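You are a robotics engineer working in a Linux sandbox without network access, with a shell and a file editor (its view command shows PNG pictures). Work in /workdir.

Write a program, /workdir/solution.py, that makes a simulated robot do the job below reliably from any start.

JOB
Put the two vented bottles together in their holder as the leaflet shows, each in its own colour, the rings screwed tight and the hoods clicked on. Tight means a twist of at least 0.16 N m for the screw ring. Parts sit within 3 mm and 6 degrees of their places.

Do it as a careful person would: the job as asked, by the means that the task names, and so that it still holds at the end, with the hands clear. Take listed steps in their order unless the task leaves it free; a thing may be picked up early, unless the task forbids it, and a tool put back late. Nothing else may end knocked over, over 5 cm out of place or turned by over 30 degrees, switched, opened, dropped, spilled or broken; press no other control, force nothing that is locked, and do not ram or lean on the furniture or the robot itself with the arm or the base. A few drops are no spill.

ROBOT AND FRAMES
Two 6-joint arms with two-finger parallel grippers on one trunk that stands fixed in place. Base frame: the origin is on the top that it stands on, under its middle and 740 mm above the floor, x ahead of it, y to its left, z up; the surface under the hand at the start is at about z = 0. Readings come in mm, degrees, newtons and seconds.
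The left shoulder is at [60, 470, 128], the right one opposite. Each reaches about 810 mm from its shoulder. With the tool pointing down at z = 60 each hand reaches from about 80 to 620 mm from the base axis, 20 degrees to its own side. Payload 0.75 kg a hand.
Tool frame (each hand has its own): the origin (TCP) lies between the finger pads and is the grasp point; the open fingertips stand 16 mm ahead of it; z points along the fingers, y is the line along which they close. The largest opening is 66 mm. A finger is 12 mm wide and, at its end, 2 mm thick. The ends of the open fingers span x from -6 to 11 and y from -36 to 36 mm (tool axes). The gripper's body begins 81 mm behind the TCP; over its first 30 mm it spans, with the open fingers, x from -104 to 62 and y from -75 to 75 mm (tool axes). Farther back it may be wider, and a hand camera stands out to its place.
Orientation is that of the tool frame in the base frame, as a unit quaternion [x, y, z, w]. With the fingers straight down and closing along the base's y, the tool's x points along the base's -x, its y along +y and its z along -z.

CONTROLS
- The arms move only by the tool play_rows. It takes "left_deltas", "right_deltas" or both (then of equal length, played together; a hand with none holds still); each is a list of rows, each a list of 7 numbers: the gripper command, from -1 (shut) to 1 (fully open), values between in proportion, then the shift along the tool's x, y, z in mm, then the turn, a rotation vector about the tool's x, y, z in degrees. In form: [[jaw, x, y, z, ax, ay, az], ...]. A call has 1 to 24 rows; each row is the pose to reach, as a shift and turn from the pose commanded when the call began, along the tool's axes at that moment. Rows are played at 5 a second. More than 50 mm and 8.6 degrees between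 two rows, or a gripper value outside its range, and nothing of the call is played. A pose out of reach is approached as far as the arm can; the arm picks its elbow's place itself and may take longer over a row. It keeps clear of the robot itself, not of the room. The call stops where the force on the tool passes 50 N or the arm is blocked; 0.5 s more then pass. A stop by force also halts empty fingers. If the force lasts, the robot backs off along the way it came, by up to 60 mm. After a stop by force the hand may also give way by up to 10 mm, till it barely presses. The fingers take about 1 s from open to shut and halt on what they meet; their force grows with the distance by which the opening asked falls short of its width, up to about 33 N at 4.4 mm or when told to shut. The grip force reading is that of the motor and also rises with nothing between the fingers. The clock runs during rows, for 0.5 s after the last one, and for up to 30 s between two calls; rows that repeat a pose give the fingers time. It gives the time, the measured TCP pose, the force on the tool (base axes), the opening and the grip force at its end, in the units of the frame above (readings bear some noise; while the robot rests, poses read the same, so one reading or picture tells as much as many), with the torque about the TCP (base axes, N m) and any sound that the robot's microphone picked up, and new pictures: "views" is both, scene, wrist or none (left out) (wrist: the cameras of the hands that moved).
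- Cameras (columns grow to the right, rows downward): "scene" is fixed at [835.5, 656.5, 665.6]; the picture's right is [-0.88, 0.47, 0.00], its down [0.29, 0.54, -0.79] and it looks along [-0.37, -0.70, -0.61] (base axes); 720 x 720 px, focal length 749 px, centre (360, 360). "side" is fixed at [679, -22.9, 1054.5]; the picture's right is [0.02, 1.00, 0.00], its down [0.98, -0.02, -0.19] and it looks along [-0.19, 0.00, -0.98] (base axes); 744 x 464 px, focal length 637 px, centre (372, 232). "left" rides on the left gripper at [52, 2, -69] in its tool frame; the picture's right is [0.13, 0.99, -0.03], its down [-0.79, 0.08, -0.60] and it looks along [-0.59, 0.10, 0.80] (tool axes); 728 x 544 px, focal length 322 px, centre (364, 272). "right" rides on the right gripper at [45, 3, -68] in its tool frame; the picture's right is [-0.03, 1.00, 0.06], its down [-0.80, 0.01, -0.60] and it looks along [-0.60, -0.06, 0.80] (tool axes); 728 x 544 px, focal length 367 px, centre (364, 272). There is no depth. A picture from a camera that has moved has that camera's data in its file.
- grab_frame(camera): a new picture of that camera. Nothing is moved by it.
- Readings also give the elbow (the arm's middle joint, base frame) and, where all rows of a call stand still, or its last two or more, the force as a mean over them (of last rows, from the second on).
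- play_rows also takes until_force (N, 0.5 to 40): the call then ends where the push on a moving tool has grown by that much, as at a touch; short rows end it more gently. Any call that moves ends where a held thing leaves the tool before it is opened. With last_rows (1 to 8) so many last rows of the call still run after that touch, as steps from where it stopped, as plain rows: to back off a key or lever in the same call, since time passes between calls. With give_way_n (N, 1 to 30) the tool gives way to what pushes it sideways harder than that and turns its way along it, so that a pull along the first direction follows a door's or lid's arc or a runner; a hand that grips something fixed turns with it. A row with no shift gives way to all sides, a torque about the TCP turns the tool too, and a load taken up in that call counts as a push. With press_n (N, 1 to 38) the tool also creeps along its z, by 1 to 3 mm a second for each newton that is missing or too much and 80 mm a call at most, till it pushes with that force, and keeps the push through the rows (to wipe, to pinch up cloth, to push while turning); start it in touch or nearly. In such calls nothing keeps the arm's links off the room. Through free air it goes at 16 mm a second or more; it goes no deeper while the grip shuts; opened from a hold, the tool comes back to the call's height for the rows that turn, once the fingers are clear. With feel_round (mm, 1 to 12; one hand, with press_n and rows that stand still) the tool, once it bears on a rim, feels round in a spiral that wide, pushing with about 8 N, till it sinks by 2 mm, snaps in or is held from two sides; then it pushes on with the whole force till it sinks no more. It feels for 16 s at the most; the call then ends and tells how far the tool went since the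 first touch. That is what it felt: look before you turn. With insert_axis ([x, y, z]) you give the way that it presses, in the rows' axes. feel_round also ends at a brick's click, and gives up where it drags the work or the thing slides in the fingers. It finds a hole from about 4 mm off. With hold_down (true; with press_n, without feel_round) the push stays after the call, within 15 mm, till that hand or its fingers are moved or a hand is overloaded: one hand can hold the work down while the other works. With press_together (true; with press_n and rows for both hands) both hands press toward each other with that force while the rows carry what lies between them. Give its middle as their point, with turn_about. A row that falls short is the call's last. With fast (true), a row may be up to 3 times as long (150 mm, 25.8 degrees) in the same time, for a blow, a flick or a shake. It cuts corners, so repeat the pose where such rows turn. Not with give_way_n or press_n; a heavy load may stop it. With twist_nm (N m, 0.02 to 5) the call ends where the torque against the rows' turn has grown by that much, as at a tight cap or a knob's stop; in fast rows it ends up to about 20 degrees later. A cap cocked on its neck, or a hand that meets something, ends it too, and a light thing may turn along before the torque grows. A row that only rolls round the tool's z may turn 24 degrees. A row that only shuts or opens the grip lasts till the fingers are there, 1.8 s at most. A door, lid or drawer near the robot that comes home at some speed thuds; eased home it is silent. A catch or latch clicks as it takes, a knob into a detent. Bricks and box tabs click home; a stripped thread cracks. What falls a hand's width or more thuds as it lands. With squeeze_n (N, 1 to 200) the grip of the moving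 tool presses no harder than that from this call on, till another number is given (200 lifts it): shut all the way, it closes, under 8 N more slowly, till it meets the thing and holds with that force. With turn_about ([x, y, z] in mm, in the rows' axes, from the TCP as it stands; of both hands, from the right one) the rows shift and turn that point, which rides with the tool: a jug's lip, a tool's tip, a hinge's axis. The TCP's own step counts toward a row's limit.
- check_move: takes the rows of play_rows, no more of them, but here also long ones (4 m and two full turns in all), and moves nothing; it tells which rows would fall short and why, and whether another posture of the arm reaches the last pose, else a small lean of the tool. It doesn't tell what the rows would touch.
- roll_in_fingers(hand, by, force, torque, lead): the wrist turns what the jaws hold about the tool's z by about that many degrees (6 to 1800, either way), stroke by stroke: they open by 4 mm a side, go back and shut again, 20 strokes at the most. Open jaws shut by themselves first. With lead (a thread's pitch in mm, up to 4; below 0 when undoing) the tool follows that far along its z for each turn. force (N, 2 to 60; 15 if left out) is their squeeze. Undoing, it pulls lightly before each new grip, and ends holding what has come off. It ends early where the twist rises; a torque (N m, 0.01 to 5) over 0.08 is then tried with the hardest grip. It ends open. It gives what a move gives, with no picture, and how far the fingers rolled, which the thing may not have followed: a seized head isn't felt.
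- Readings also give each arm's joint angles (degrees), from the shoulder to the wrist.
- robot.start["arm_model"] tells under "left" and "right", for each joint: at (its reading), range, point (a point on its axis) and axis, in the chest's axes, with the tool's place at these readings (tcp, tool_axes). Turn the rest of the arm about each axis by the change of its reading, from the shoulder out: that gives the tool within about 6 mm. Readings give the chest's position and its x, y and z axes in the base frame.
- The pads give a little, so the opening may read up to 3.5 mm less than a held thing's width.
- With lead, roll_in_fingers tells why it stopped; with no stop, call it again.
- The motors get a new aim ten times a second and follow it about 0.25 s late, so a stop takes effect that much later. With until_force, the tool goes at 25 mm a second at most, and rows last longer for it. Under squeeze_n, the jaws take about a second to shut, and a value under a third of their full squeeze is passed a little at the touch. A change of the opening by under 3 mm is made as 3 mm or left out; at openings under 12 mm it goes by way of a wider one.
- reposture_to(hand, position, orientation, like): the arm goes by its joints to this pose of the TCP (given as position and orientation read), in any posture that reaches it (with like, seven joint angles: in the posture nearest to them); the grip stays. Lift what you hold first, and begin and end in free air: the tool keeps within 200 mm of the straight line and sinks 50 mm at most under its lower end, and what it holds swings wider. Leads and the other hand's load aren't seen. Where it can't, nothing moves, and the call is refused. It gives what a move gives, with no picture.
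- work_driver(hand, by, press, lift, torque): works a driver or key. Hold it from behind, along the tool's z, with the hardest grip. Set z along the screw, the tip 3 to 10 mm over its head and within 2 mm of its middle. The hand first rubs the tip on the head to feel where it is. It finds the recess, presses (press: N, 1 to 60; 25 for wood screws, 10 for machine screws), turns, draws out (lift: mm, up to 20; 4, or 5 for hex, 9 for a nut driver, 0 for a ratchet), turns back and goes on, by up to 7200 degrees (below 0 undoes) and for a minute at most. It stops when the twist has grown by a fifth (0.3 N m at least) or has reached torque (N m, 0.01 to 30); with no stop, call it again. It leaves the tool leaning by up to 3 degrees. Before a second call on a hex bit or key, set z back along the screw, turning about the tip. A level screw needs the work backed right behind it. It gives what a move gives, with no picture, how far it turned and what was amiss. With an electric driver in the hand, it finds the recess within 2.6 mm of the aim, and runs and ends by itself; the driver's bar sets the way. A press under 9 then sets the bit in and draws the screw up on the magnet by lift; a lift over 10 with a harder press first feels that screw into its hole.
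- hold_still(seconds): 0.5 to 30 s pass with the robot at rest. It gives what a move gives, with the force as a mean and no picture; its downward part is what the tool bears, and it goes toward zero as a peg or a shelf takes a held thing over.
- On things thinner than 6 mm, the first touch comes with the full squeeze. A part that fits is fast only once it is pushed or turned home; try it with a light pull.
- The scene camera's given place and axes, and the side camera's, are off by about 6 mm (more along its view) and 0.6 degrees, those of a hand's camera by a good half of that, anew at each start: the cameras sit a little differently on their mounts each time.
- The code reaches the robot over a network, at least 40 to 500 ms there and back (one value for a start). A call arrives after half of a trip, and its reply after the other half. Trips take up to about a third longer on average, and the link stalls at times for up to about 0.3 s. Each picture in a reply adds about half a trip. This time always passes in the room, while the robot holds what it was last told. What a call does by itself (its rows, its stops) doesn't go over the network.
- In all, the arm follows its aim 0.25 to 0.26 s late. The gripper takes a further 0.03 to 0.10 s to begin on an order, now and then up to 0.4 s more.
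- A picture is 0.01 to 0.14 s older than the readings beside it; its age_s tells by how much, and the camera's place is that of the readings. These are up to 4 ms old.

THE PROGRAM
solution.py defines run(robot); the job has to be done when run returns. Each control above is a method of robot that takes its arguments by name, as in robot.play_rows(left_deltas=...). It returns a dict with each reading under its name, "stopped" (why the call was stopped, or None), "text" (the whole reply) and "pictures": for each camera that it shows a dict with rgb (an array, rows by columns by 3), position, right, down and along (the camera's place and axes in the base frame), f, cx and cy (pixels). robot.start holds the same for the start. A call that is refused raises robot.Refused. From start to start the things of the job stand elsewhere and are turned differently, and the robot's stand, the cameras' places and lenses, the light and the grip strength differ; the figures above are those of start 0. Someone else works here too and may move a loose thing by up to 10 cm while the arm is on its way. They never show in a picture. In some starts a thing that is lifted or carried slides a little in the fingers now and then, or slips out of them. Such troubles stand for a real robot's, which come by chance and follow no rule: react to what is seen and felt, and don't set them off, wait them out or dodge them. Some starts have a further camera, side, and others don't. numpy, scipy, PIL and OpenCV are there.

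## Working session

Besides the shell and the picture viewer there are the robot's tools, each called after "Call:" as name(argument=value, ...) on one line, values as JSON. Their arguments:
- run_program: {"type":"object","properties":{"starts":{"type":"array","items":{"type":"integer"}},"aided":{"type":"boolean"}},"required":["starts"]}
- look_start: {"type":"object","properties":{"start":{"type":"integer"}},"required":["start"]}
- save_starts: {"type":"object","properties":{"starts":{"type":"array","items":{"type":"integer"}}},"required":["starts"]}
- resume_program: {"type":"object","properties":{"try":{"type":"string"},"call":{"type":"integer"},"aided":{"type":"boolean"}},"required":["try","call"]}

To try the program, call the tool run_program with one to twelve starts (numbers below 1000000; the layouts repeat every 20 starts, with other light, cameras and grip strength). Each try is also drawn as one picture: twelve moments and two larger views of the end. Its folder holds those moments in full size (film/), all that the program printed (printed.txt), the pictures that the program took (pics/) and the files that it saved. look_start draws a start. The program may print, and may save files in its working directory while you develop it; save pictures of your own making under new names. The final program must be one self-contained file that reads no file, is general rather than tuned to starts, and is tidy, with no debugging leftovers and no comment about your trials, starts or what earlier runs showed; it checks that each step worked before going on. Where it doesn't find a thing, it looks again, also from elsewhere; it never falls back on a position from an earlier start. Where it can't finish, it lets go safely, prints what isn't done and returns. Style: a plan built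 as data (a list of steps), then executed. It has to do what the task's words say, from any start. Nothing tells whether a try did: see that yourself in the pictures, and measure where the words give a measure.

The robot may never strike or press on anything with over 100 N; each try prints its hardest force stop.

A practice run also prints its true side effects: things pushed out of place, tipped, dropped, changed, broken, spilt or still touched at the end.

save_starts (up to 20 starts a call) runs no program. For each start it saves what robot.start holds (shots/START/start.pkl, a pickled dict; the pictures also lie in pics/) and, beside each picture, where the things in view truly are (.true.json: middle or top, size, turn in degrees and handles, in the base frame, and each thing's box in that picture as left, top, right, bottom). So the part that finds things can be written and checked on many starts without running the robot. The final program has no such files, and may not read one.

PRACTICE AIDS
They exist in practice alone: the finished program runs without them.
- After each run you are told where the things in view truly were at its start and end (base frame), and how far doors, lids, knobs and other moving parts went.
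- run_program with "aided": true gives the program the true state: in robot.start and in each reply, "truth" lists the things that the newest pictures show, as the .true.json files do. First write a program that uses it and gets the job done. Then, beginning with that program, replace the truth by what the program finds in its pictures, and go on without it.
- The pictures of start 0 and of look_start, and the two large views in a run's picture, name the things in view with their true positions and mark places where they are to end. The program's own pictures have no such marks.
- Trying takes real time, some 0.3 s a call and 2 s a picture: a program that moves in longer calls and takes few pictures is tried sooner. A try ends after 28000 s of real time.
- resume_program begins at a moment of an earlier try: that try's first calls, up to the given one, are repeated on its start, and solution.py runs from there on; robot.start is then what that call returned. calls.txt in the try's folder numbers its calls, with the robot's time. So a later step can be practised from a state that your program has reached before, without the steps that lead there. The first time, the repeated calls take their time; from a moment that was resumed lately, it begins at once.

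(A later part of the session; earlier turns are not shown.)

```bash
cd /workdir && diff -ru dev/src_047 src | head -300
```

```text
diff -ru dev/src_047/60_world.py src/60_world.py
--- dev/src_047/60_world.py	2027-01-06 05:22:54.382816112 +0000
+++ src/60_world.py	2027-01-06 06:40:35.291037921 +0000
@@ -30,6 +30,15 @@
     def in_sight(self):
         return [thing for thing in self.things if thing.known and not thing.covered]
 
+    @property
+    def obstacles(self):
+        """All things that were ever found: a lost one may well still be about where it was."""
+        return [thing for thing in self.things if thing.parent]
+
+    @property
+    def loose(self):
+        return [thing for thing in self.things if thing.parent is self.table]
+
     def other(self, arm):
         return self.right if arm.side == "left" else self.left
 
@@ -51,7 +60,7 @@
         """The direction into the tray across whose rim a part stands; zero if it doesn't."""
         foot = part.points(part.pose)[:len(CIRCLE)]
         inside, outside = (foot[np.isclose(self.floor(foot), height * self.scale)] for height in (TRAY_FLOOR, 0))
-        if min(len(inside), len(outside)) < 4 or tilt(part.pose) > 15:
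+        if min(len(inside), len(outside)) < 4 or tilt(part.pose) > 15 or not self.trays[int(foot[0, 1] < 0)].seen:
             return np.zeros(3)
         return unit((inside.mean(0) - outside.mean(0)) * (1, 1, 0))
 
@@ -305,7 +314,7 @@
         return views
 
     def update(self, views, reaches, fingers=False):
-        """Fits the known things to views. Loose ones that should show there but do not are lost."""
+        """Fits the known things to views. Loose ones are lost if neither they nor their load show as they should."""
         information, evidence = self.fit(views, self.in_sight, reaches, fingers)
         if reaches is WIDE and sum(evidence.values(), Evidence()).support < 0.5:
             self.register(views)
@@ -313,7 +322,9 @@
         self.belief.accept(information)
         for thing in self.things:
             thing.evidence = evidence.get(thing, Evidence())
-            if thing.evidence.lacking and thing.parent is self.table:
+        for thing in self.loose:
+            load = [part.evidence for part in self.parts if thing is self.holder and isinstance(part.parent, Thing)]
+            if thing.evidence.lacking and sum(load, thing.evidence).lacking:
                 thing.seen = False
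 
     def calibrate(self, views):
diff -ru dev/src_047/70_planner.py src/70_planner.py
--- dev/src_047/70_planner.py	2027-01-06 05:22:54.382852162 +0000
+++ src/70_planner.py	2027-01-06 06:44:25.938601903 +0000
@@ -31,6 +31,7 @@
 
     def __init__(self, world):
         self.world = world
+        self.shunned = []  # the tool poses at which there was trouble
 
     def clearances(self, arm, angles, opening, ignore=()):
         """For each obstacle and each posture, how near the arm and its load come."""
@@ -42,7 +43,7 @@
         ground = np.where(radii > 0, 1, 3)  # the fingers may come nearer to what things stand on
         rooms = [(centres[..., 2] - world.table.height - radii) * ground]
         rooms += [(thing.distance(centres) - radii) * (ground if thing.shape in (TRAY, HOLDER) else 1)
-                  for thing in world.things if thing.known and thing not in (arm.held, *ignore)]
+                  for thing in world.obstacles if thing not in (arm.held, *ignore)]
         if other not in ignore:
             balls, sizes = other.body(other.angles, OPEN)
             apart, nearest = cKDTree(balls).query(centres)
@@ -58,7 +59,7 @@
         """The posture for a tool pose in free air. It leans outward if that keeps the elbow off the leaflet."""
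         outward = np.r_[0, 0, 0, unit(np.cross(tool[:3, 3] - arm.chain.shoulder, Z))]
         tools = nudged(tool, np.outer((0, 4, 8, 12, 16), outward))
-        return arm.nearest(tools[self.elbow_room(arm, tools).argmax() if self.world.leaflet.known else 0])
+        return arm.nearest(tools[self.elbow_room(arm, tools).argmax() if self.world.leaflet.parent else 0])
 
     def awkwardness(self, arm, stops, ignore=()):
         """How awkward it is to pass some (tool poses, opening) in turn; infinite where it can't be done."""
@@ -72,6 +73,9 @@
             cost[able] = (np.where(room > 2, 150 / room.clip(2, 30) - 5, np.inf).sum(0)
                           + (100 / play[able] + 100 * ramp(play[able], 10, 4)).sum(1)
                           + 0.3 * (180 - tilt(stops[0][0][able])) + 0.02 * abs(angles[0, :, 3::2]).sum(1))
+        for shunned in self.shunned:
+            apart = np.min([norm((tools - shunned) * (50, 50, 50, 1), axis=(-2, -1)) for tools, _ in stops], 0)
+            cost += 20 * ramp(apart, 45, 15)
         return cost
 
     def handling(self, arm, tools, grip, lift, ignore):
diff -ru dev/src_047/80_job.py src/80_job.py
--- dev/src_047/80_job.py	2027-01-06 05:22:54.382869402 +0000
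+++ src/80_job.py	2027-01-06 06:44:25.938866413 +0000
@@ -125,19 +125,22 @@
         self.stacks = {arm.side: Stack(world, arm.sign, colour) for arm, colour in zip(world.arms, colours)}
         self.home = world.holder.pose
 
+    def seek(self, thing, place):
+        """Looks round a place for a lost thing, and notes what else turns up there."""
+        world = self.world
+        if views := self.planner.circle(world.arm_near(place), place * (1, 1, 0)):
+            world.search(views, [thing, *world.loose], 0.7)
+            world.search(views, [thing], 0.55, toppled=True)
+
     def find(self, thing):
         """Looks for a lost thing: round where it was, and then all over the table."""
-        world = self.world
         places = list(grid((330, 560), (-480, -240, 0, 240, 480), [0]))
         if thing.parent:
-            last = thing.middle * (1, 1, 0)
+            last = thing.middle
             places = [last, *sorted(places, key=lambda place: norm(place - last))]
         for place in places:
-            if thing.seen:
-                return
-            views = self.planner.circle(world.arm_near(place), place)
-            for least, toppled in ((0.7, False), (0.55, True)) if views else ():
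-                world.search(views, [thing], least, toppled)
+            if not thing.seen:
+                self.seek(thing, place)
         if not thing.seen:
             raise Trouble(f"the {thing} is not to be found")
 
@@ -182,12 +185,12 @@
 
     # ------------------------------------------------------------ taking and leaving
 
-    def choose(self, part, grip, places, lift, ignore=()):
-        """The arm and the tool pose with which a part is best taken to get to one of some places."""
-        tools, ignore = grip.tools(part.scale)[:, None], [*self.world.arms, part, *ignore]
-        grasps = part.pose @ ROUND @ tools
-        costs = np.array([self.planner.handling(arm, grasps, grip, grip.lift, ignore)
-                          + self.planner.handling(arm, places @ tools, grip, lift, ignore).min(1, keepdims=True)
+    def choose(self, part, grip, places, lift, under=()):
+        """The arm and the tool pose with which a part is best taken to get to one of some places, onto some things."""
+        tools, ignore = grip.tools(part.scale)[:, None], [*self.world.arms, part]
+        grasps, handling = part.pose @ ROUND @ tools, self.planner.handling
+        costs = np.array([handling(arm, grasps, grip, grip.lift, ignore)
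+                          + handling(arm, places @ tools, grip, lift, [*ignore, *under]).min(1, keepdims=True)
                           for arm in self.world.arms]) + 200 * abs(grasps[..., :3, 0] @ self.world.astride(part))
         side, *grasp = np.unravel_index(costs.argmin(), costs.shape)
         return (self.world.arms[side], grasps[tuple(grasp)]) if np.isfinite(costs.min()) else None
@@ -255,7 +258,7 @@
         They are on the roomiest spot of each tray, or else before the holder, where both arms reach.
         """
         world = self.world
-        others = cKDTree(np.concatenate([thing.points(thing.pose)[:, :2] for thing in world.in_sight if thing is not part]))
+        others = cKDTree(np.concatenate([thing.points(thing.pose)[:, :2] for thing in world.obstacles if thing is not part]))
         floor = grid(np.arange(-80, 81, 10), np.arange(-45, 46, 10), [TRAY_FLOOR]) * part.scale
         middle = grid([world.holder.middle[0] + 105], (-20, 0, 20), [world.table.height])
         areas = [middle] if between else [apply(tray.pose, floor) for tray in world.trays]
@@ -296,9 +299,12 @@
         """Puts a part in its place, and checks that it sits there. After two failures it is taken up anew."""
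         world, stack = self.world, self.stacks[side]
         part, grip, self.inspected = stack.parts[shape], GRIPS[shape], False
-        if self.fumbled:
+        if self.fumbled or any(arm.held not in (None, part) for arm in world.arms):
             self.withdraw()
         self.fumbled = part.parent in world.arms
+        for thing in world.loose:
+            if not thing.seen and thing is not part:
+                self.seek(thing, thing.middle)
         self.find(world.holder)
         if not part.seen and norm((part.middle - stack.seat(shape)[:3, 3])[:2]) < 45:
             world.lose(part, stack.seat(shape))
@@ -321,7 +327,10 @@
         """Carries the held part over its seat, lines it up by the cameras and lowers it in; anew, if it stays high."""
         world, part = self.world, arm.held
         seat, lip = SEATS[part.shape], Z * SEATS[part.shape].lip * part.scale
+        below = (world.holder, *stack.seated)[-1]
+        below.covered = False
         world.look(arm)
+        self.find(world.holder)
         tools = stack.seat(part.shape) @ ROUND @ inv(part.local)
         costs = self.planner.handling(arm, tools, GRIPS[part.shape], seat.clear, [part, *stack.seated])
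         turn = ROUND[cheapest(costs, f"seat the {part}")]
@@ -342,6 +351,9 @@
             for height in stops:
                 arm.move(over(height), pace=12, free=len(stops) > 1)
                 look()
+                if below is not world.holder and below.evidence.shown > 0.45 and below.evidence.support < 0.33:
+                    below.seen = False
+                    raise Trouble(f"the {below} has left its place")
                 arm.settle(over(height), apply(part.local, lip))
             for height in np.maximum((seat.entry - 15, -3, -7), seat.drop):
                 if standing() > 1:
@@ -444,7 +456,7 @@
         x, y, yaw = grid(np.arange(330, 470, 6), np.arange(-120, 121, 8), np.arange(74, 107, 4)).T
         ways = np.c_[x - now[0, 3], y - now[1, 3], np.zeros((len(x), 3)), yaw - bearing(now[:3, 0])]
         plate = grid(np.linspace(-105, 105, 13), np.linspace(-48, 48, 6), [2]) * world.scale
-        loose = [thing for thing in world.in_sight if thing.parent is world.table and thing is not world.holder]
+        loose = [thing for thing in world.loose if thing is not world.holder]
         room = np.array([[thing.distance(points).min(-1) for thing in loose]
                          for share in np.linspace(0, 1, 7) for points in [apply(nudged(now, ways * share), plate)]])
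         stretch = np.concatenate([self.stretch(some) for some in np.array_split(nudged(now, ways), 20)])
@@ -483,9 +495,9 @@
     def recover(self):
         """Brings both hands into free air after some trouble, and notes what they have lost."""
         for arm in self.world.arms:
-            part = arm.held
-            if part and arm.lost_hold():
-                self.world.lose(part, part.pose)
+            self.planner.shunned.append(arm.pose)
+            if (part := arm.held) and arm.lost_hold():
+                self.world.lose(part, shift((*part.middle[:2], self.world.table.height)))
                 arm.held, self.dropped = None, part
             arm.relax()
             if not arm.held:
```

```bash
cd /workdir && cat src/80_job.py
```

```text
# ---------------------------------------------------------------- the job

ROUND = spin(Z, np.arange(0, 360, 15))


@dataclass
class Grip:
    """How a thing is held: the height of the pads on it, its width there, and the fingers' settings."""

    height: float
    width: float
    opening: float
    squeeze: float
    most_lean: float = 180
    lift: float = 20
    depth: float = 3  # how far past its axis the pads reach from the side

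    def tools(self, scale):
        """The tool poses in the thing's frame, one for each lean from its axis."""
        leans = np.arange(-self.most_lean, self.most_lean + 1, 10)
        pinches = Z * self.height * scale - self.depth * np.outer(np.sin(np.radians(leans)) ** 3, X)
        return shift(pinches) @ spin(Y, leans) @ DOWN @ shift(-PINCH)


@dataclass
class Seat:
    """Where a part goes, and how it gets there."""

    height: float  # of its foot over the bottle's
    entry: float  # how far above its place it has to be lined up
    clear: float  # how far above its place it can move sideways
    lip: float = 0  # the height on it of the edge that has to fit
    drop: float = -7  # how far above its place the hand aims at the lowest
    slack: float = 3  # how far above its place it may seem to sit


GRIPS = {BOTTLE: Grip(64, 53, OPEN, 20), VENT: Grip(83, 23, 33, 15, 80, lift=58), TEAT: Grip(12, 29, 58, 8, 80),
         RING: Grip(10.5, 52, OPEN, 25), HOOD: Grip(11.5, 49, OPEN, 15)}
WALL, WELL = Grip(22, 4, 22, 25, 30), Grip(23, 60, OPEN, 25, 70)  # for sliding the holder
TOPPLED = {BOTTLE: [Grip(30, 53, OPEN, 20)], VENT: [Grip(48, 7.4, 30, 15)], TEAT: [Grip(1.2, 38, 54, 8, depth=0)]}
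PRESS = Grip(48, 14, 14, 0, 20)  # the fingertips just over a hood
SEATS = {BOTTLE: Seat(0, 31, 44), VENT: Seat(27.5, 12, 84, 66.5), TEAT: Seat(101.5, 18, 30),
         RING: Seat(96.5, 14, 57), HOOD: Seat(107, 11, 47, drop=3, slack=7)}
THREAD = 5.5  # how far the ring goes down as it is screwed on
TIGHT = 0.16  # N m
REACH = 540  # how far from its shoulder an arm works at ease with the fingers straight down


class Stack:
    """One well of the holder, with the parts that go there."""

    def __init__(self, world, sign, colour):
        self.world, self.sign = world, sign
        self.twists, self.clicked = [], False
        self.parts = {shape: max((part for part in world.parts if part.shape is shape),
                                 key=lambda part: (part.tint == colour, sign * part.middle[1]))
                      for shape in SEATS}

    @property
    def well(self):
        return np.array([self.sign * WELL_OFFSET, 0, WELL_FLOOR]) * self.world.scale

    @property
    def arm(self):
        return self.world.arm_near(apply(self.world.holder.pose, self.well))

    @property
    def seated(self):
        return [part for shape, part in self.parts.items() if self.has(shape)]

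    @property
    def tight(self):
        """Whether the twist on the ring was read once well above what is asked, or often just above it."""
        return ramp(np.array(self.twists), TIGHT, 1.25 * TIGHT).sum() >= 1

    def base(self, shape):
        return self.world.holder if shape is BOTTLE else self.parts[BOTTLE]

    def seat(self, shape):
        height = SEATS[shape].height - THREAD * (shape is RING and bool(self.twists))
        return self.base(shape).pose @ shift(self.well if shape is BOTTLE else Z * height * self.world.scale)

    def has(self, shape):
        return self.parts[shape].seen and self.parts[shape].parent is self.base(shape)

    def fits(self, part):
        """Whether a part is in its place, give or take what the cameras can't tell; if held, whether it will drop in."""
        seat, miss = SEATS[part.shape], inv(self.seat(part.shape)) @ part.pose
        lip = Z * seat.lip * part.scale
        x, y, z = apply(miss, lip) - lip
        return np.hypot(x, y) < 4 and -4 < z < seat.slack and tilt(miss) < (14 if part.parent in self.world.arms else 7)


class Job:
    """The things that the robot can do to the bottles."""

    def __init__(self, robot):
        self.world = World(robot)
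        self.planner = Planner(self.world)
        self.stacks, self.reach = {}, REACH
        self.home = self.dropped = self.rearranged = None
        self.fumbled = self.inspected = False

    # ------------------------------------------------------------ looking

    def survey(self):
        """Looks round, finds all things and reads from the leaflet which colour goes where."""
        world, views = self.world, []
        for arm in world.arms:
            arm.jump(lookout(arm, 0))
        for arm, index in itertools.product(world.arms, range(len(LOOKOUTS))):
            arm.follow(arm.route(arm.angles, lookout(arm, index)))
            views.append(View(arm, world.other(arm)))
        for first in (0, len(LOOKOUTS), 2, len(LOOKOUTS) + 2):
            if world.calibrate(views[first:] + views[:first]):
                break
        for arm, tray in zip(world.arms, world.trays):
            views += self.planner.circle(arm, tray.pose[:3, 3]) if tray.seen else []
        world.discover(views)
        for thing in world.things:
            self.find(thing)
        colours = world.read_leaflet(views)
        if not colours:
            raise Trouble("the leaflet can't be read")
        self.stacks = {arm.side: Stack(world, arm.sign, colour) for arm, colour in zip(world.arms, colours)}
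        self.home = world.holder.pose

    def seek(self, thing, place):
        """Looks round a place for a lost thing, and notes what else turns up there."""
        world = self.world
        if views := self.planner.circle(world.arm_near(place), place * (1, 1, 0)):
            world.search(views, [thing, *world.loose], 0.7)
            world.search(views, [thing], 0.55, toppled=True)

    def find(self, thing):
        """Looks for a lost thing: round where it was, and then all over the table."""
        places = list(grid((330, 560), (-480, -240, 0, 240, 480), [0]))
        if thing.parent:
            last = thing.middle
            places = [last, *sorted(places, key=lambda place: norm(place - last))]
        for place in places:
            if not thing.seen:
                self.seek(thing, place)
        if not thing.seen:
            raise Trouble(f"the {thing} is not to be found")

    def watch(self, thing, *arms):
        """Looks again, and makes sure that a thing is still about where it was."""
        world, before = self.world, thing.middle
        thing.shake()
        world.search(world.look(*arms), [thing if thing.parent is world.table else world.holder], 0.7)
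        if not thing.known or norm(thing.middle - before) > 6:
            raise Trouble(f"the {thing} has moved")

    def inspect(self):
        """Checks what shows of the finished bottles, with the hands away from them."""
        self.find(self.world.holder)
        for stack in self.stacks.values():
            for shape in (BOTTLE, HOOD):
                self.withdraw()
                self.confirm(stack.parts[shape], stack)
        self.withdraw()
        self.inspected = True

    def confirm(self, part, stack):
        """Makes sure that a part sits in its place: from all sides, if the first looks leave doubt."""
        world = self.world
        self.find(world.holder)
        lean = 0.7 if part.shape is BOTTLE else 3
        part.attach(stack.base(part.shape), stack.seat(part.shape), (2, 2, 2, lean, lean, 0.1))
        for _ in range(2):
            part.shake()
            world.look(*world.arms)
        if part.known and part.evidence.support > 0.45 and stack.fits(part):
            return
        self.find(world.holder)
        views = self.planner.circle(stack.arm, part.middle)
        part.attach(part.parent, stack.seat(part.shape), (4, 4, 4, 6, 6, 0.1))
        world.update(views, WIDE)
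        part = stack.parts[BOTTLE] if stack.parts[BOTTLE].evidence.lacking else part
        if part.evidence.support < 0.4 or not stack.fits(part):
            world.lose(part, stack.seat(part.shape))
            world.search(views, [part], 0.55, toppled=True)
            raise Trouble(f"the {part} does not sit in its place")

    # ------------------------------------------------------------ taking and leaving

    def choose(self, part, grip, places, lift, under=()):
        """The arm and the tool pose with which a part is best taken to get to one of some places, onto some things."""
        tools, ignore = grip.tools(part.scale)[:, None], [*self.world.arms, part]
        grasps, handling = part.pose @ ROUND @ tools, self.planner.handling
        costs = np.array([handling(arm, grasps, grip, grip.lift, ignore)
                          + handling(arm, places @ tools, grip, lift, [*ignore, *under]).min(1, keepdims=True)
                          for arm in self.world.arms]) + 200 * abs(grasps[..., :3, 0] @ self.world.astride(part))
        side, *grasp = np.unravel_index(costs.argmin(), costs.shape)
        return (self.world.arms[side], grasps[tuple(grasp)]) if np.isfinite(costs.min()) else None

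    def close_in(self, thing, grip, arm, tool):
        """Brings the fingers round a thing, guided by the camera."""
        local = inv(thing.pose) @ tool
        self.planner.park(self.world.other(arm))
        arm.open()
        self.planner.travel(arm, self.planner.aloft(arm, tool @ shift(-Z * STANDOFF)))
        self.watch(thing, *([arm] if thing.parent is self.world.table else self.world.arms))
        near = thing.pose @ shift(Z * 3) @ local @ shift(-Z * 24)
        if self.planner.clearances(arm, arm.nearest(near[None]), OPEN, [thing, self.world.leaflet]).min() < 8:
            arm.open(grip.opening)
        arm.move(near)
        self.watch(thing, arm)
        arm.open(grip.opening)
        arm.move(thing.pose @ local, pace=10)
        arm.settle(thing.pose @ local, PINCH)

    def grasp(self, thing, grip, arm, tool):
        self.close_in(thing, grip, arm, tool)
        if abs(arm.shut(grip.squeeze) - grip.width * thing.scale) > 5:
            raise Trouble(f"the fingers missed the {thing}")

    def pick(self, part, grip, arm, tool):
        """Takes a part up. The pads centre it and square it up between them."""
        self.grasp(part, grip, arm, tool)
        held, inward = shift(Z * grip.height * part.scale), self.world.astride(part)
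        (x, _, z), position = (inv(arm.pose) @ part.pose @ held)[:3, 2:].T
        local = shift(position * (1, 0, 1)) @ spin(Y, np.degrees(np.arctan2(x, z))) @ inv(held)
        part.attach(arm, arm.pose @ local, HELD)
        arm.held, self.dropped = part, None
        if inward.any():
            self.pry(arm, inward)
        arm.move(shift(Z * grip.lift) @ arm.pose, pace=10)

    def pry(self, arm, inward):
        """Levers the held part off a tray's rim, but leaves it there if it is stuck fast."""
        part, at, axis = arm.held, arm.held.pose, np.cross(Z, inward)
        edge = shift(at[:3, 3] + inward * part.shape.radius * part.scale)
        arm.move(edge @ spin(axis, 10) @ inv(edge) @ arm.pose, free=False)
        if axis @ arm.reading("ft_torque") < -0.5:
            self.world.lay(part, at)
            self.let_go(arm, OPEN)
            raise Stuck(f"the {part} is stuck fast on the tray's rim")

    def let_go(self, arm, opening):
        arm.held, back = None, arm.pose @ shift(-Z * STANDOFF)
        arm.relax()
        arm.open(opening)
        arm.move(arm.tool_at(self.planner.aloft(arm, back)), pace=12)

    def strip_off(self, arm):
        """Opens the fingers and takes them down past what they pressed on, which may cling to one of them."""
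        lower = shift(-Z * 7) @ arm.pose
        arm.relax()
        arm.open()
        arm.move(lower, pace=4)
        arm.settle(lower, PINCH)

    def spots(self, part, between=False):
        """Poses in which to leave a part, for each tilt from the best on.

        They are on the roomiest spot of each tray, or else before the holder, where both arms reach.
        """
        world = self.world
        others = cKDTree(np.concatenate([thing.points(thing.pose)[:, :2] for thing in world.obstacles if thing is not part]))
        floor = grid(np.arange(-80, 81, 10), np.arange(-45, 46, 10), [TRAY_FLOOR]) * part.scale
        middle = grid([world.holder.middle[0] + 105], (-20, 0, 20), [world.table.height])
        areas = [middle] if between else [apply(tray.pose, floor) for tray in world.trays]
        spots = [points[others.query(points[:, :2])[0].argmax()] for points in areas]
        return [np.concatenate([shift(spot) @ ROUND @ part.shape.resting(rest, part.scale) @ spin(Z, turn)
                                for spot in spots for turn in (0, 180)])
                for rest in ((76, 45, 20) if part.shape is VENT else (0, 35, 90))]

    def set_down(self, arm, grip, between=False):
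        """Leaves the held part on a free spot."""
        part = arm.held
        for spots in self.spots(part, between):
            costs = self.planner.handling(arm, spots @ inv(part.local), grip, 20, [part])
            if np.isfinite(costs.min()):
                break
        tool = spots[cheapest(costs, f"set the {part} down")] @ inv(part.local)
        self.planner.travel(arm, arm.nearest(shift(Z * 20) @ tool))
        arm.move(tool, pace=5, free=False)
        self.world.lose(part, part.pose)
        self.let_go(arm, grip.opening)

    def rearrange(self, part):
        """Takes a part anyhow, and sets it down so that it is easier to take: first on a tray, then between the arms."""
        upright = tilt(part.pose) < 20
        grips = [*(() if upright else TOPPLED.get(part.shape, ())), GRIPS[part.shape]]
        between = abs(part.middle[1]) > 90 and (upright or part is self.rearranged)
        self.rearranged = None if between else part
        for spots, grip in itertools.product(self.spots(part, between), grips):
            if choice := self.choose(part, grip, spots, 20):
                self.pick(part, grip, *choice)
                return self.set_down(part.parent, grip, between)
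        self.world.lose(part, part.pose)
        raise Trouble(f"no posture to take the {part}")

    # ------------------------------------------------------------ putting together

    def fit(self, side, shape):
        """Puts a part in its place, and checks that it sits there. After two failures it is taken up anew."""
        world, stack = self.world, self.stacks[side]
        part, grip, self.inspected = stack.parts[shape], GRIPS[shape], False
        if self.fumbled or any(arm.held not in (None, part) for arm in world.arms):
            self.withdraw()
        self.fumbled = part.parent in world.arms
        for thing in world.loose:
            if not thing.seen and thing is not part:
                self.seek(thing, thing.middle)
        self.find(world.holder)
        if not part.seen and norm((part.middle - stack.seat(shape)[:3, 3])[:2]) < 45:
            world.lose(part, stack.seat(shape))
        self.find(part)
        if part.parent is world.table and (part is self.dropped or not stack.fits(part)):
            choice = self.choose(part, grip, stack.seat(shape) @ ROUND, SEATS[shape].clear, stack.seated)
            if not choice:
                return self.rearrange(part)
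            self.pick(part, grip, *choice)
            stack.twists = [] if shape is RING else stack.twists
        if (arm := part.parent) in world.arms:
            self.put(arm, stack)
            world.lay(part, part.pose)
            self.let_go(arm, grip.opening)
        if shape in (TEAT, RING):
            stack.parts[VENT if shape is TEAT else TEAT].covered = True
        self.confirm(part, stack)

    def put(self, arm, stack):
        """Carries the held part over its seat, lines it up by the cameras and lowers it in; anew, if it stays high."""
        world, part = self.world, arm.held
        seat, lip = SEATS[part.shape], Z * SEATS[part.shape].lip * part.scale
        below = (world.holder, *stack.seated)[-1]
        below.covered = False
        world.look(arm)
        self.find(world.holder)
        tools = stack.seat(part.shape) @ ROUND @ inv(part.local)
        costs = self.planner.handling(arm, tools, GRIPS[part.shape], seat.clear, [part, *stack.seated])
        turn = ROUND[cheapest(costs, f"seat the {part}")]

        def over(height):
            return stack.seat(part.shape) @ shift(Z * height * part.scale) @ turn @ inv(part.local)

        def standing():
            return (inv(stack.seat(part.shape)) @ part.pose)[2, 3]

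        def look():
            for thing in stack.seated[-1:]:
                thing.shake()
            self.watch(world.holder, *world.arms)

        self.planner.travel(arm, arm.nearest(over(seat.clear)))
        for stops, highest in (((seat.clear, seat.entry), 4.4), ((seat.entry,), 4.8), ((seat.entry,), seat.slack)):
            for height in stops:
                arm.move(over(height), pace=12, free=len(stops) > 1)
                look()
                if below is not world.holder and below.evidence.shown > 0.45 and below.evidence.support < 0.33:
                    below.seen = False
                    raise Trouble(f"the {below} has left its place")
                arm.settle(over(height), apply(part.local, lip))
            for height in np.maximum((seat.entry - 15, -3, -7), seat.drop):
                if standing() > 1:
                    arm.inch(over(height), apply(part.local, lip), free=False)
            look()
            if stack.fits(part) and standing() < highest:
                return
        raise Trouble(f"the {part} does not go in")

    def tighten(self, side):
        """Screws a ring down till the twist shows that it is tight.

        Pressed into its well, the bottle turns along only at a twist that grows with the pressure.
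        """
        world, stack = self.world, self.stacks[side]
        arm, ring, grip = stack.arm, stack.parts[RING], GRIPS[RING]

        def around(roll):
            centre = apply(ring.pose, Z * (grip.height * ring.scale + PINCH[2] - 1))
            return pointing(centre, bearing(centre - arm.chain.shoulder), 0, roll + arm.offsets[5])

        def twist():
            return np.mean([arm.roll(13) for _ in range(3)])

        self.find(world.holder)
        self.close_in(ring, grip, arm, around(-160))
        drag = np.mean([twist(), twist()])
        for stroke in range(5):
            arm.roll(-160 - arm.angles[5])
            self.watch(ring, arm)
            arm.settle(around(-160), PINCH)
            at = arm.pose
            arm.shut(200)
            arm.push(at, 20)
            arm.roll(170 if stroke > 1 else 300)
            for force in (20, 31, 41, 44) if stroke > 1 else ():
                arm.push(at, force)
                stack.twists.append(twist() - drag)
                if stack.twists[-1] > 1.5 * TIGHT:
                    break
            sunk = np.clip(at[2, 3] - arm.pose[2, 3], 0, THREAD / 2)
            ring.attach(ring.parent, shift(-Z * sunk) @ ring.pose, (0.5, 0.5, 1.5, 1, 1, 0.1))
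            self.strip_off(arm)
            ring.shake(3)
            world.look(arm)
            arm.settle(around(arm.angles[5]), PINCH)
            if stack.tight:
                break
        self.let_go(arm, OPEN)
        self.confirm(ring, stack)

    def click(self, side):
        """Presses a hood down with the fingertips, harder and harder, until it is heard to snap on."""
        world, stack = self.world, self.stacks[side]
        arm, hood = stack.arm, stack.parts[HOOD]

        def snapped():
            return any("snap" in hand.heard for hand in world.arms)

        if not snapped():
            self.find(world.holder)
            tools = hood.pose @ ROUND @ PRESS.tools(hood.scale)[:, None]
            costs = self.planner.awkwardness(arm, approach(tools, PRESS), [*world.arms, *stack.seated])
            self.close_in(hood, PRESS, arm, tools[cheapest(costs, f"press the {hood}")])
            at = arm.pose
            arm.move(shift(-Z * 5) @ at, pace=3, free=False)
            for force in (10, 18, 26, 34, 42):
                if not snapped():
                    arm.push(at, force)
            self.let_go(arm, PRESS.opening + 6)
            arm.open()
        stack.clicked = snapped()
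        world.left.heard = world.right.heard = ""
        if not stack.clicked:
            self.confirm(hood, stack)

    # ------------------------------------------------------------ moving the holder

    def stretch(self, at):
        """How far an arm has to reach for the rings with the holder at a pose; more, if the leaflet is in its way."""

        def reach(arm, ring):
            way = ring - arm.chain.shoulder
            room = self.planner.elbow_room(arm, pointing(ring, bearing(way)))
            return np.maximum(norm(way[..., :2], axis=-1), REACH + 26 - 3 * room)

        rings = [apply(at, stack.well + Z * 115) for stack in self.stacks.values()]
        return np.min([[reach(arm, ring) for ring in rings] for arm in self.world.arms], 0).max(0)

    def within_reach(self):
        return self.stretch(self.world.holder.pose) < self.reach or all(stack.tight for stack in self.stacks.values())

    def at_home(self):
        off = gap(self.home, self.world.holder.pose)
        return norm(off[:2]) < 40 and abs(off[5]) < 22

    def berth(self):
        """The best place to work on the holder that it can be slid to."""
        world, now = self.world, self.world.holder.pose
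        x, y, yaw = grid(np.arange(330, 470, 6), np.arange(-120, 121, 8), np.arange(74, 107, 4)).T
        ways = np.c_[x - now[0, 3], y - now[1, 3], np.zeros((len(x), 3)), yaw - bearing(now[:3, 0])]
        plate = grid(np.linspace(-105, 105, 13), np.linspace(-48, 48, 6), [2]) * world.scale
        loose = [thing for thing in world.loose if thing is not world.holder]
        room = np.array([[thing.distance(points).min(-1) for thing in loose]
                         for share in np.linspace(0, 1, 7) for points in [apply(nudged(now, ways * share), plate)]])
        stretch = np.concatenate([self.stretch(some) for some in np.array_split(nudged(now, ways), 20)])
        cost = (stretch + 0.2 * abs(y).clip(30) + 0.15 * norm(ways * (1, 1, 0, 0, 0, 4), axis=1)
                + ((14 - room[-1]).clip(0) + np.where(room.min(0) > np.minimum(room[0] - 1, 6), 0, np.inf)).sum(0))
        return nudged(now, ways[cheapest(cost, "slide the holder")])

    def slide(self, homeward):
        """Slides the holder by the wall of an empty well, or else by a full well from the side."""
        world, holder = self.world, self.world.holder
        self.withdraw()
        self.find(holder)
        goal = self.home if homeward else self.berth()
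        empty = [stack for stack in self.stacks.values() if not stack.has(BOTTLE)]
        grip, radii = (WALL, (-WELL_WALL, WELL_WALL)) if empty else (WELL, (0,))
        holds = [shift(stack.well * X) @ ROUND @ shift(Y * radius * world.scale)
                 for stack in empty or self.stacks.values() for radius in radii]
        grasps = (np.array(holds)[:, :, None] @ grip.tools(world.scale)).reshape(-1, 4, 4)
        costs = [0.5 * norm(apply(grasps, PINCH)[:, :2], axis=1) + self.planner.sliding(arm, grasps, grip, goal)
                 for arm in world.arms]
        side, grasp = cheapest(costs, "slide the holder")
        arm, self.inspected = world.arms[side], False
        self.grasp(holder, grip, arm, holder.pose @ grasps[grasp])
        local = inv(holder.pose) @ arm.pose
        arm.move(shift(Z) @ goal @ local, pace=8, free=False)
        world.lay(holder, arm.pose @ inv(local))
        self.reach = self.reach if homeward else max(self.reach, self.stretch(goal)) + 6
        self.let_go(arm, grip.opening)
        self.withdraw()
        holder.seen = False
        world.search(world.look(*world.arms), [holder], 0.75)
        self.find(holder)

    # ------------------------------------------------------------ getting clear

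    def recover(self):
        """Brings both hands into free air after some trouble, and notes what they have lost."""
        for arm in self.world.arms:
            self.planner.shunned.append(arm.pose)
            if (part := arm.held) and arm.lost_hold():
                self.world.lose(part, shift((*part.middle[:2], self.world.table.height)))
                arm.held, self.dropped = None, part
            arm.relax()
            if not arm.held:
                arm.open(min(arm.reading("width") + 18, OPEN))
            if arm.pose[2, 3] < 190:
                arm.move(arm.tool_at(self.planner.aloft(arm, shift(Z * (200 - arm.pose[2, 3])) @ arm.pose)), free=False)
            if not arm.aim_known:
                arm.jump(arm.angles)

    def withdraw(self):
        """Leaves whatever is still held on a tray, and takes both hands out of the way."""
        for arm in self.world.arms:
            if arm.held:
                self.set_down(arm, GRIPS[arm.held.shape])
            self.planner.park(arm)
            arm.open()
```

```bash
cd /workdir && cat src/70_planner.py src/90_plan.py; cat dev/q22.py; cat dev/dry.sh; ls /tmp/*.pkl
```

```text
# ---------------------------------------------------------------- moving about

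STANDOFF = 65.0  # how far back along the fingers an approach begins
# Where the left hand looks round from: x, y, z, heading, lean and roll. The right one mirrors them.
LOOKOUTS = ((350, 310, 290, 0, -10, 0), (400, 290, 260, 0, 0, 40), (440, 200, 260, 0, 0, 85),
            (520, 170, 250, -33, 25, 102), (600, 300, 250, -17, 35, 148), (500, 400, 220, 90, 15, 205),
            (430, 290, 270, 0, 0, 165), (400, 330, 250, 0, 0, 85))


def lookout(arm, index):
    x, y, z, toward, lean, roll = LOOKOUTS[index]
    return arm.chain.solve(pointing((x, y * arm.sign, z), toward * arm.sign, lean, roll * arm.sign))


def approach(tools, grip):
    """The tool poses and openings on the way to a grip."""
    stops = (0, grip.opening), (STANDOFF / 2, grip.opening), (STANDOFF, OPEN)
    return [(tools @ shift(-Z * back), opening) for back, opening in stops]


def cheapest(costs, what):
    if not np.isfinite(np.min(costs)):
        raise Trouble(f"no posture to {what}")
    return np.unravel_index(np.argmin(costs), np.shape(costs))


class Planner:
    """Chooses postures and ways that keep the arms clear of everything that is known."""

    DRIFT = (0.03, 0.03, 0.04, 0.08, 0.08, 0.08, 0.3, 0.3, 0.3)  # what a journey adds to an arm's errors

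    def __init__(self, world):
        self.world = world
        self.shunned = []  # the tool poses at which there was trouble

    def clearances(self, arm, angles, opening, ignore=()):
        """For each obstacle and each posture, how near the arm and its load come."""
        world, other = self.world, self.world.other(arm)
        centres, radii = arm.body(angles, opening)
        if arm.held and arm.held not in ignore:
            load = arm.held.points(arm.tool_at(angles) @ arm.held.local)[:, ::5]
            centres, radii = np.concatenate([centres, load], 1), np.pad(radii, (0, load.shape[1]))
        ground = np.where(radii > 0, 1, 3)  # the fingers may come nearer to what things stand on
        rooms = [(centres[..., 2] - world.table.height - radii) * ground]
        rooms += [(thing.distance(centres) - radii) * (ground if thing.shape in (TRAY, HOLDER) else 1)
                  for thing in world.obstacles if thing not in (arm.held, *ignore)]
        if other not in ignore:
            balls, sizes = other.body(other.angles, OPEN)
            apart, nearest = cKDTree(balls).query(centres)
            rooms.append(apart - sizes[nearest] - radii - 15)
        return np.min(rooms, -1)

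    def elbow_room(self, arm, tools):
        """How near the arm comes to the leaflet at each tool pose, if that is at all near."""
        centres, radii = arm.body(arm.nearest(tools), OPEN)
        return (self.world.leaflet.distance(centres) - radii).min(-1).clip(max=12)

    def aloft(self, arm, tool):
        """The posture for a tool pose in free air. It leans outward if that keeps the elbow off the leaflet."""
        outward = np.r_[0, 0, 0, unit(np.cross(tool[:3, 3] - arm.chain.shoulder, Z))]
        tools = nudged(tool, np.outer((0, 4, 8, 12, 16), outward))
        return arm.nearest(tools[self.elbow_room(arm, tools).argmax() if self.world.leaflet.parent else 0])

    def awkwardness(self, arm, stops, ignore=()):
        """How awkward it is to pass some (tool poses, opening) in turn; infinite where it can't be done."""
        angles = np.array([arm.angles_for(tools) for tools, _ in stops])
        play = np.minimum(angles - arm.low, arm.high - angles).min(0)
        able = (play.min(-1) > 0.1) & (np.ptp(angles, axis=0).max(-1) < 50)
        cost = np.full(able.shape, np.inf)
        if able.any():
            angles = angles[:, able]
            room = np.min([self.clearances(arm, a, stop[1], ignore) for a, stop in zip(angles, stops)], 0)
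            cost[able] = (np.where(room > 2, 150 / room.clip(2, 30) - 5, np.inf).sum(0)
                          + (100 / play[able] + 100 * ramp(play[able], 10, 4)).sum(1)
                          + 0.3 * (180 - tilt(stops[0][0][able])) + 0.02 * abs(angles[0, :, 3::2]).sum(1))
        for shunned in self.shunned:
            apart = np.min([norm((tools - shunned) * (50, 50, 50, 1), axis=(-2, -1)) for tools, _ in stops], 0)
            cost += 20 * ramp(apart, 45, 15)
        return cost

    def handling(self, arm, tools, grip, lift, ignore):
        """How awkward it is to take or leave something at these tool poses."""
        width = grip.width * self.world.scale
        closing = [(tools, opening) for opening in np.arange(width, grip.opening - 4, 8)]
        return self.awkwardness(arm, [*approach(tools, grip), *closing, (shift(Z * lift) @ tools, width)], ignore)

    def sliding(self, arm, grasps, grip, goal):
        """How awkward it is to slide the holder to a pose, with the tool at these poses on it."""
        world = self.world
        ignore, load = [*world.arms, world.holder], [part for part in world.parts if part.parent is not world.table]
        return (self.awkwardness(arm, approach(world.holder.pose @ grasps, grip), ignore)
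                + self.awkwardness(arm, approach(goal @ grasps, grip), ignore + load))

    def travel(self, arm, goal):
        """Goes to a posture: straight up as little as it takes, across by the joints and straight down."""
        ways = []
        for heights in sorted(itertools.product((0, 50, 110, 180), repeat=2), key=sum):
            up, down = (arm.rise(angles, height) for angles, height in zip((arm.angles, goal), heights))
            path = np.r_[up, arm.route(up[-1], down[-1]), down[-2::-1]]
            room = self.clearances(arm, path, arm.reading("width")).min(0)
            gone = np.r_[0, np.cumsum(norm(np.diff(arm.tool_at(path)[:, :3, 3], axis=0), axis=1))]
            need = np.minimum(room[0] + 0.15 * (gone - 30).clip(0), room[-1] + 0.15 * (gone[-1] - gone - 30).clip(0))
            if room.min() > min(room[0], room[-1], 6) - 2 and smooth(path):
                ways.append(((np.minimum(need, 25) - room).max(), path[1:]))
                if ways[-1][0] < 2:
                    break
        if not ways:
            raise Trouble(f"no clear way for the {arm.side} arm")
        arm.follow(min(ways, key=lambda way: way[0])[1])
        self.world.belief.loosen(arm.block[:9], self.DRIFT)

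    def park(self, arm):
        """Takes an arm to where it is out of the way and sees the holder."""
        if abs(arm.angles - lookout(arm, -1)).max() > 3:
            self.travel(arm, lookout(arm, -1))
        if not arm.aim_known:
            arm.jump(lookout(arm, -1))

    def circle(self, arm, point, rolls=(-110, 0, 110)):
        """Looks down at a point from several sides. Returns the views."""
        self.park(self.world.other(arm))
        aside, lean, roll = grid((-40, 0, 40), (0, 15, 30, 45, 60), np.arange(-160, 161, 20)).T
        tools = pointing(point, bearing(point - arm.chain.shoulder) + aside, lean, roll + aside) @ shift((30, 0, -230))
        cost, views = self.awkwardness(arm, [(tools, OPEN)]), []
        for wanted in rolls if np.isfinite(cost.min()) else ():
            self.travel(arm, arm.angles_for(tools[np.argmin(cost + 0.3 * abs(roll - wanted))]))
            if not arm.held:
                arm.open()
            views += self.world.look(arm)
        return views


# ---------------------------------------------------------------- the plan

@dataclass
class Step:
    """What is to be done, how it is done, and how to tell that it is."""

    text: str
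    act: Callable
    done: Callable
    tries: int = 8


def plan(job):
    """The steps, in the leaflet's order."""

    def seated(side, shape):
        return job.stacks[side].has(shape)

    def tight(side):
        return job.stacks[side].tight

    def clicked(side):
        return job.stacks[side].clicked

    steps = [Step("find the parts and read the leaflet", job.survey, lambda: job.stacks, tries=2),
             Step("bring the holder within reach", partial(job.slide, homeward=False), job.within_reach)]
    for shape, side in itertools.product(SEATS, ("right", "left")):
        steps.append(Step(f"fit the {side} {shape.name}", partial(job.fit, side, shape), partial(seated, side, shape)))
        if shape is RING:
            steps.append(Step(f"screw the {side} ring tight", partial(job.tighten, side), partial(tight, side)))
        if shape is HOOD:
            steps.append(Step(f"click the {side} hood on", partial(job.click, side), partial(clicked, side)))
    return steps + [Step("slide the holder back", partial(job.slide, homeward=True), job.at_home),
                    Step("check the bottles with the hands clear", job.inspect, lambda: job.inspected)]


def attempt(robot, act):
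    """Does something. Returns the trouble that it ran into, if any."""
    try:
        act()
    except (Trouble, robot.Refused) as trouble:
        print("Trouble:", trouble)
        return trouble


def execute(robot, job, steps):
    """Always goes on with the first step that isn't done, as long as it has tries left."""
    while (step := next((step for step in steps if not step.done()), None)) and step.tries:
        step.tries -= 1
        if trouble := attempt(robot, step.act):
            for _ in range(3):
                if not attempt(robot, job.recover):
                    break
        if isinstance(trouble, Stuck):
            break
    if step:
        attempt(robot, job.withdraw)
        print("Not done:", "; ".join(step.text for step in steps if not (job.stacks and step.done())))
    else:
        print("Both bottles are put together in the holder.")


def run(robot):
    job = Job(robot)
    execute(robot, job, plan(job))
from post import *
r,job=surveyed('047_start165'); w=job.world; print(w.scale,w.table.height,w.leaflet.middle)
w.lay(w.holder,shift((421,-10,0))@spin(Z,94))
for s in ('left','right'): seat(job,s,BOTTLE,VENT,TEAT)
st=job.stacks['right']; R=st.parts; L=job.stacks['left'].parts; ring=R[RING]; ims=[]
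for ns in ((297,298),(299,300),(335,336),(337,338)):
    for a in w.arms: w.belief.loosen(a.block[:9],Planner.DRIFT)
    look(r,w,*ns); report(w,w.holder,R[BOTTLE],R[TEAT],L[TEAT],ring)
dump(job,'/tmp/j165a.pkl')
w.lose(ring,shift((526,0,0))); vs=[v for n in (362,365,368) for v in look(r,w,n)]; w.search(vs,[ring],.7); report(w,w.holder,R[BOTTLE],ring); dump(job,'/tmp/j165b.pkl')
arm,tool=job.choose(ring,GRIPS[RING],st.seat(RING)@ROUND,57,st.seated); print('choice',arm.side,180-tilt(tool),arm.angles_for(tool))
for b in (65,32,0): print(b,nearest(job,arm,arm.angles_for(tool@shift(-Z*b)),66,[ring]))
for n in (372,374,380,385,387,392):
    vs=look(r,w,n); report(w,w.holder,R[BOTTLE],R[TEAT],ring); a=w.right; print('  ',n,a.angles,nearest(job,a,a.angles,66,[ring])); ims.append(overlay(w,vs[0],.6))
sheet(ims,3)
#!/bin/bash
# dry.sh SEED : planner dry run on all 20 layouts
cd /workdir; python3 dev/fake.py $1 0 1 2 3 4 25 6 7 8 9 > /tmp/a.txt 2>&1 & python3 dev/fake.py $1 10 11 32 13 34 15 16 17 18 19 > /tmp/b.txt 2>&1; wait; cat /tmp/a.txt /tmp/b.txt | cut -c1-${2:-200}
/tmp/047_start164.pkl
/tmp/047_start165.pkl
/tmp/047_start169.pkl
/tmp/j164.pkl
/tmp/j165a.pkl
/tmp/j165b.pkl
/tmp/j169.pkl
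```

```bash
cd /workdir/dev && cat post.py load.py && cat q23.py
```

```text
"offline model from the pictures of an unaided run (needs shots/START/start.pkl)"
from load import *
import json
class Spy:
    def __init__(s,run):
        s.run=run; s.start=pickle.load(open('/workdir/shots/%s/start.pkl'%run.split('start')[1],'rb'))
        s.pics={int(os.path.basename(f).split('_')[0]):f[:-4] for f in glob.glob(f'/workdir/runs/{run}/pics/*.png') if '/000_' not in f}
    def grab_frame(s,camera):
        j=json.load(open(s.f[camera]+'.json')); j['rgb']=cv2.imread(s.f[camera]+'.png')[...,::-1].copy(); return {'pictures':{camera:j}}
def arms_for(r,w,ns,width={}):
    r.f={r.pics[n].split('_')[-1]:r.pics[n] for n in ns}
    for a in w.arms:
        a.reply=dict(a.reply); a.reply[a.side+'_width']=width.get(a.side,66)
        if a.side in r.f: a.angles=a.chain.solve(camera_pose(json.load(open(r.f[a.side]+'.json')))@inv(a.mount))
        else: a.angles=lookout(a,-1)
    return [a for a in w.arms if a.side in r.f]
def look(r,w,*ns,**width): return w.look(*arms_for(r,w,ns,width))
def surveyed(run):
    r=Spy(run); f=f'/tmp/{run}.pkl'
    if os.path.exists(f): return r,undump(f,r)
    job=Job(r); w=job.world; ns=sorted(r.pics); views=[]
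    for n in ns[:16]: a,=arms_for(r,w,[n]); views.append(View(a,w.other(a)))
    for first in (0,8,2,10):
        if w.calibrate(views[first:]+views[:first]): break
    for n in ns[16:22]: views+=look(r,w,n)
    w.discover(views); job.stacks={a.side:Stack(w,a.sign,c) for a,c in zip(w.arms,w.read_leaflet(views))}; job.home=w.holder.pose
    dump(job,f); return r,job
def seat(job,side,*shapes):
    st=job.stacks[side]
    for sh in shapes:
        st.parts[sh].attach(st.base(sh),st.seat(sh),(1,1,1,.7,.7,.1))
        if sh is TEAT: st.parts[VENT].covered=True
def report(w,*things): print(' | '.join('%s %s t%.0f %.1f/%.2f'%(x,x.middle.round(),tilt(x.pose),x.evidence.shown,x.evidence.support) for x in things))
def nearest(job,a,angles,opening,ignore=()):
    c,rad=a.body(angles[None],opening); out=[]
    for t in job.world.things:
        if t.known and t is not a.held and t not in ignore:
            d=(t.distance(c)-rad)[0]; i=d.argmin(); out.append((d[i],str(t),apply(inv(a.tool_at(angles)),c[0,i]).round().astype(int).tolist(),rad[i]))
    return ' ; '.join('%.0f %s %s r%.0f'%o for o in sorted(out)[:3])
Planner.shunned=[]
import glob,os
os.environ['OPENBLAS_NUM_THREADS']='1'
for f in sorted(glob.glob('/workdir/src/*.py'))+['/workdir/dev/common.py']: exec(compile(open(f).read(),f,'exec'))
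def sheet(ims,cols,name='v/a.png'):
    ims=list(ims); ims+=[ims[0]*0]*(-len(ims)%cols); cv2.imwrite('/workdir/'+name,np.vstack([np.hstack(ims[i:i+cols]) for i in range(0,len(ims),cols)]))
def moment(run,call):
    "world before the look that ended at this call, its views, and the truth"
    w,views,T=undump(min(glob.glob(f'/workdir/runs/{run}/dbg/look*.pkl'),key=lambda f:abs(int(f[-8:-4])-call)))
    for v in views: v.develop()
    return w,views,T
from post import *
r,job=surveyed('047_start164'); w=job.world; print(w.scale,w.table.height)
w.lay(w.holder,shift((404,6,0))@spin(Z,98))
for s in ('left','right'): seat(job,s,BOTTLE)
st=job.stacks['right']; R=st.parts; ring=R[RING]; tray=w.trays[1]; vent=R[VENT]; a=w.right
def go(*ns,**k):
    w.belief.loosen(a.block[:9],Planner.DRIFT); vs=look(r,w,*ns,**k); print(ns,tray.seen,ring.seen,w.astride(ring),end=' '); report(w,tray,ring); return vs
for ns in ((170,171),(172,173),(176,),(178,)): go(*ns)
w.lose(vent,shift((420,-80,150))); vs=[v for n in (197,200,204) for v in go(n)]; w.search(vs,[vent],.55,True); report(w,vent)
go(208); go(210); dump(job,'/tmp/j164.pkl')
for seen in (True,False):
    was=ring.seen; ring.seen=seen; print('spot if ring seen',seen,apply(job.spots(vent)[0][-1],VENT.middle)); ring.seen=was
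vent.seen=False
for n in (226,230,233,236,238): go(n)
for s in ('left','right'): seat(job,s,VENT,TEAT)
go(381,382); vs=[v for n in (388,391,394) for v in go(n)]; w.search(vs,[ring],.7); vs+=go(398)+go(400)
sheet([overlay(w,v,.6) for v in vs[2:]],3)
```

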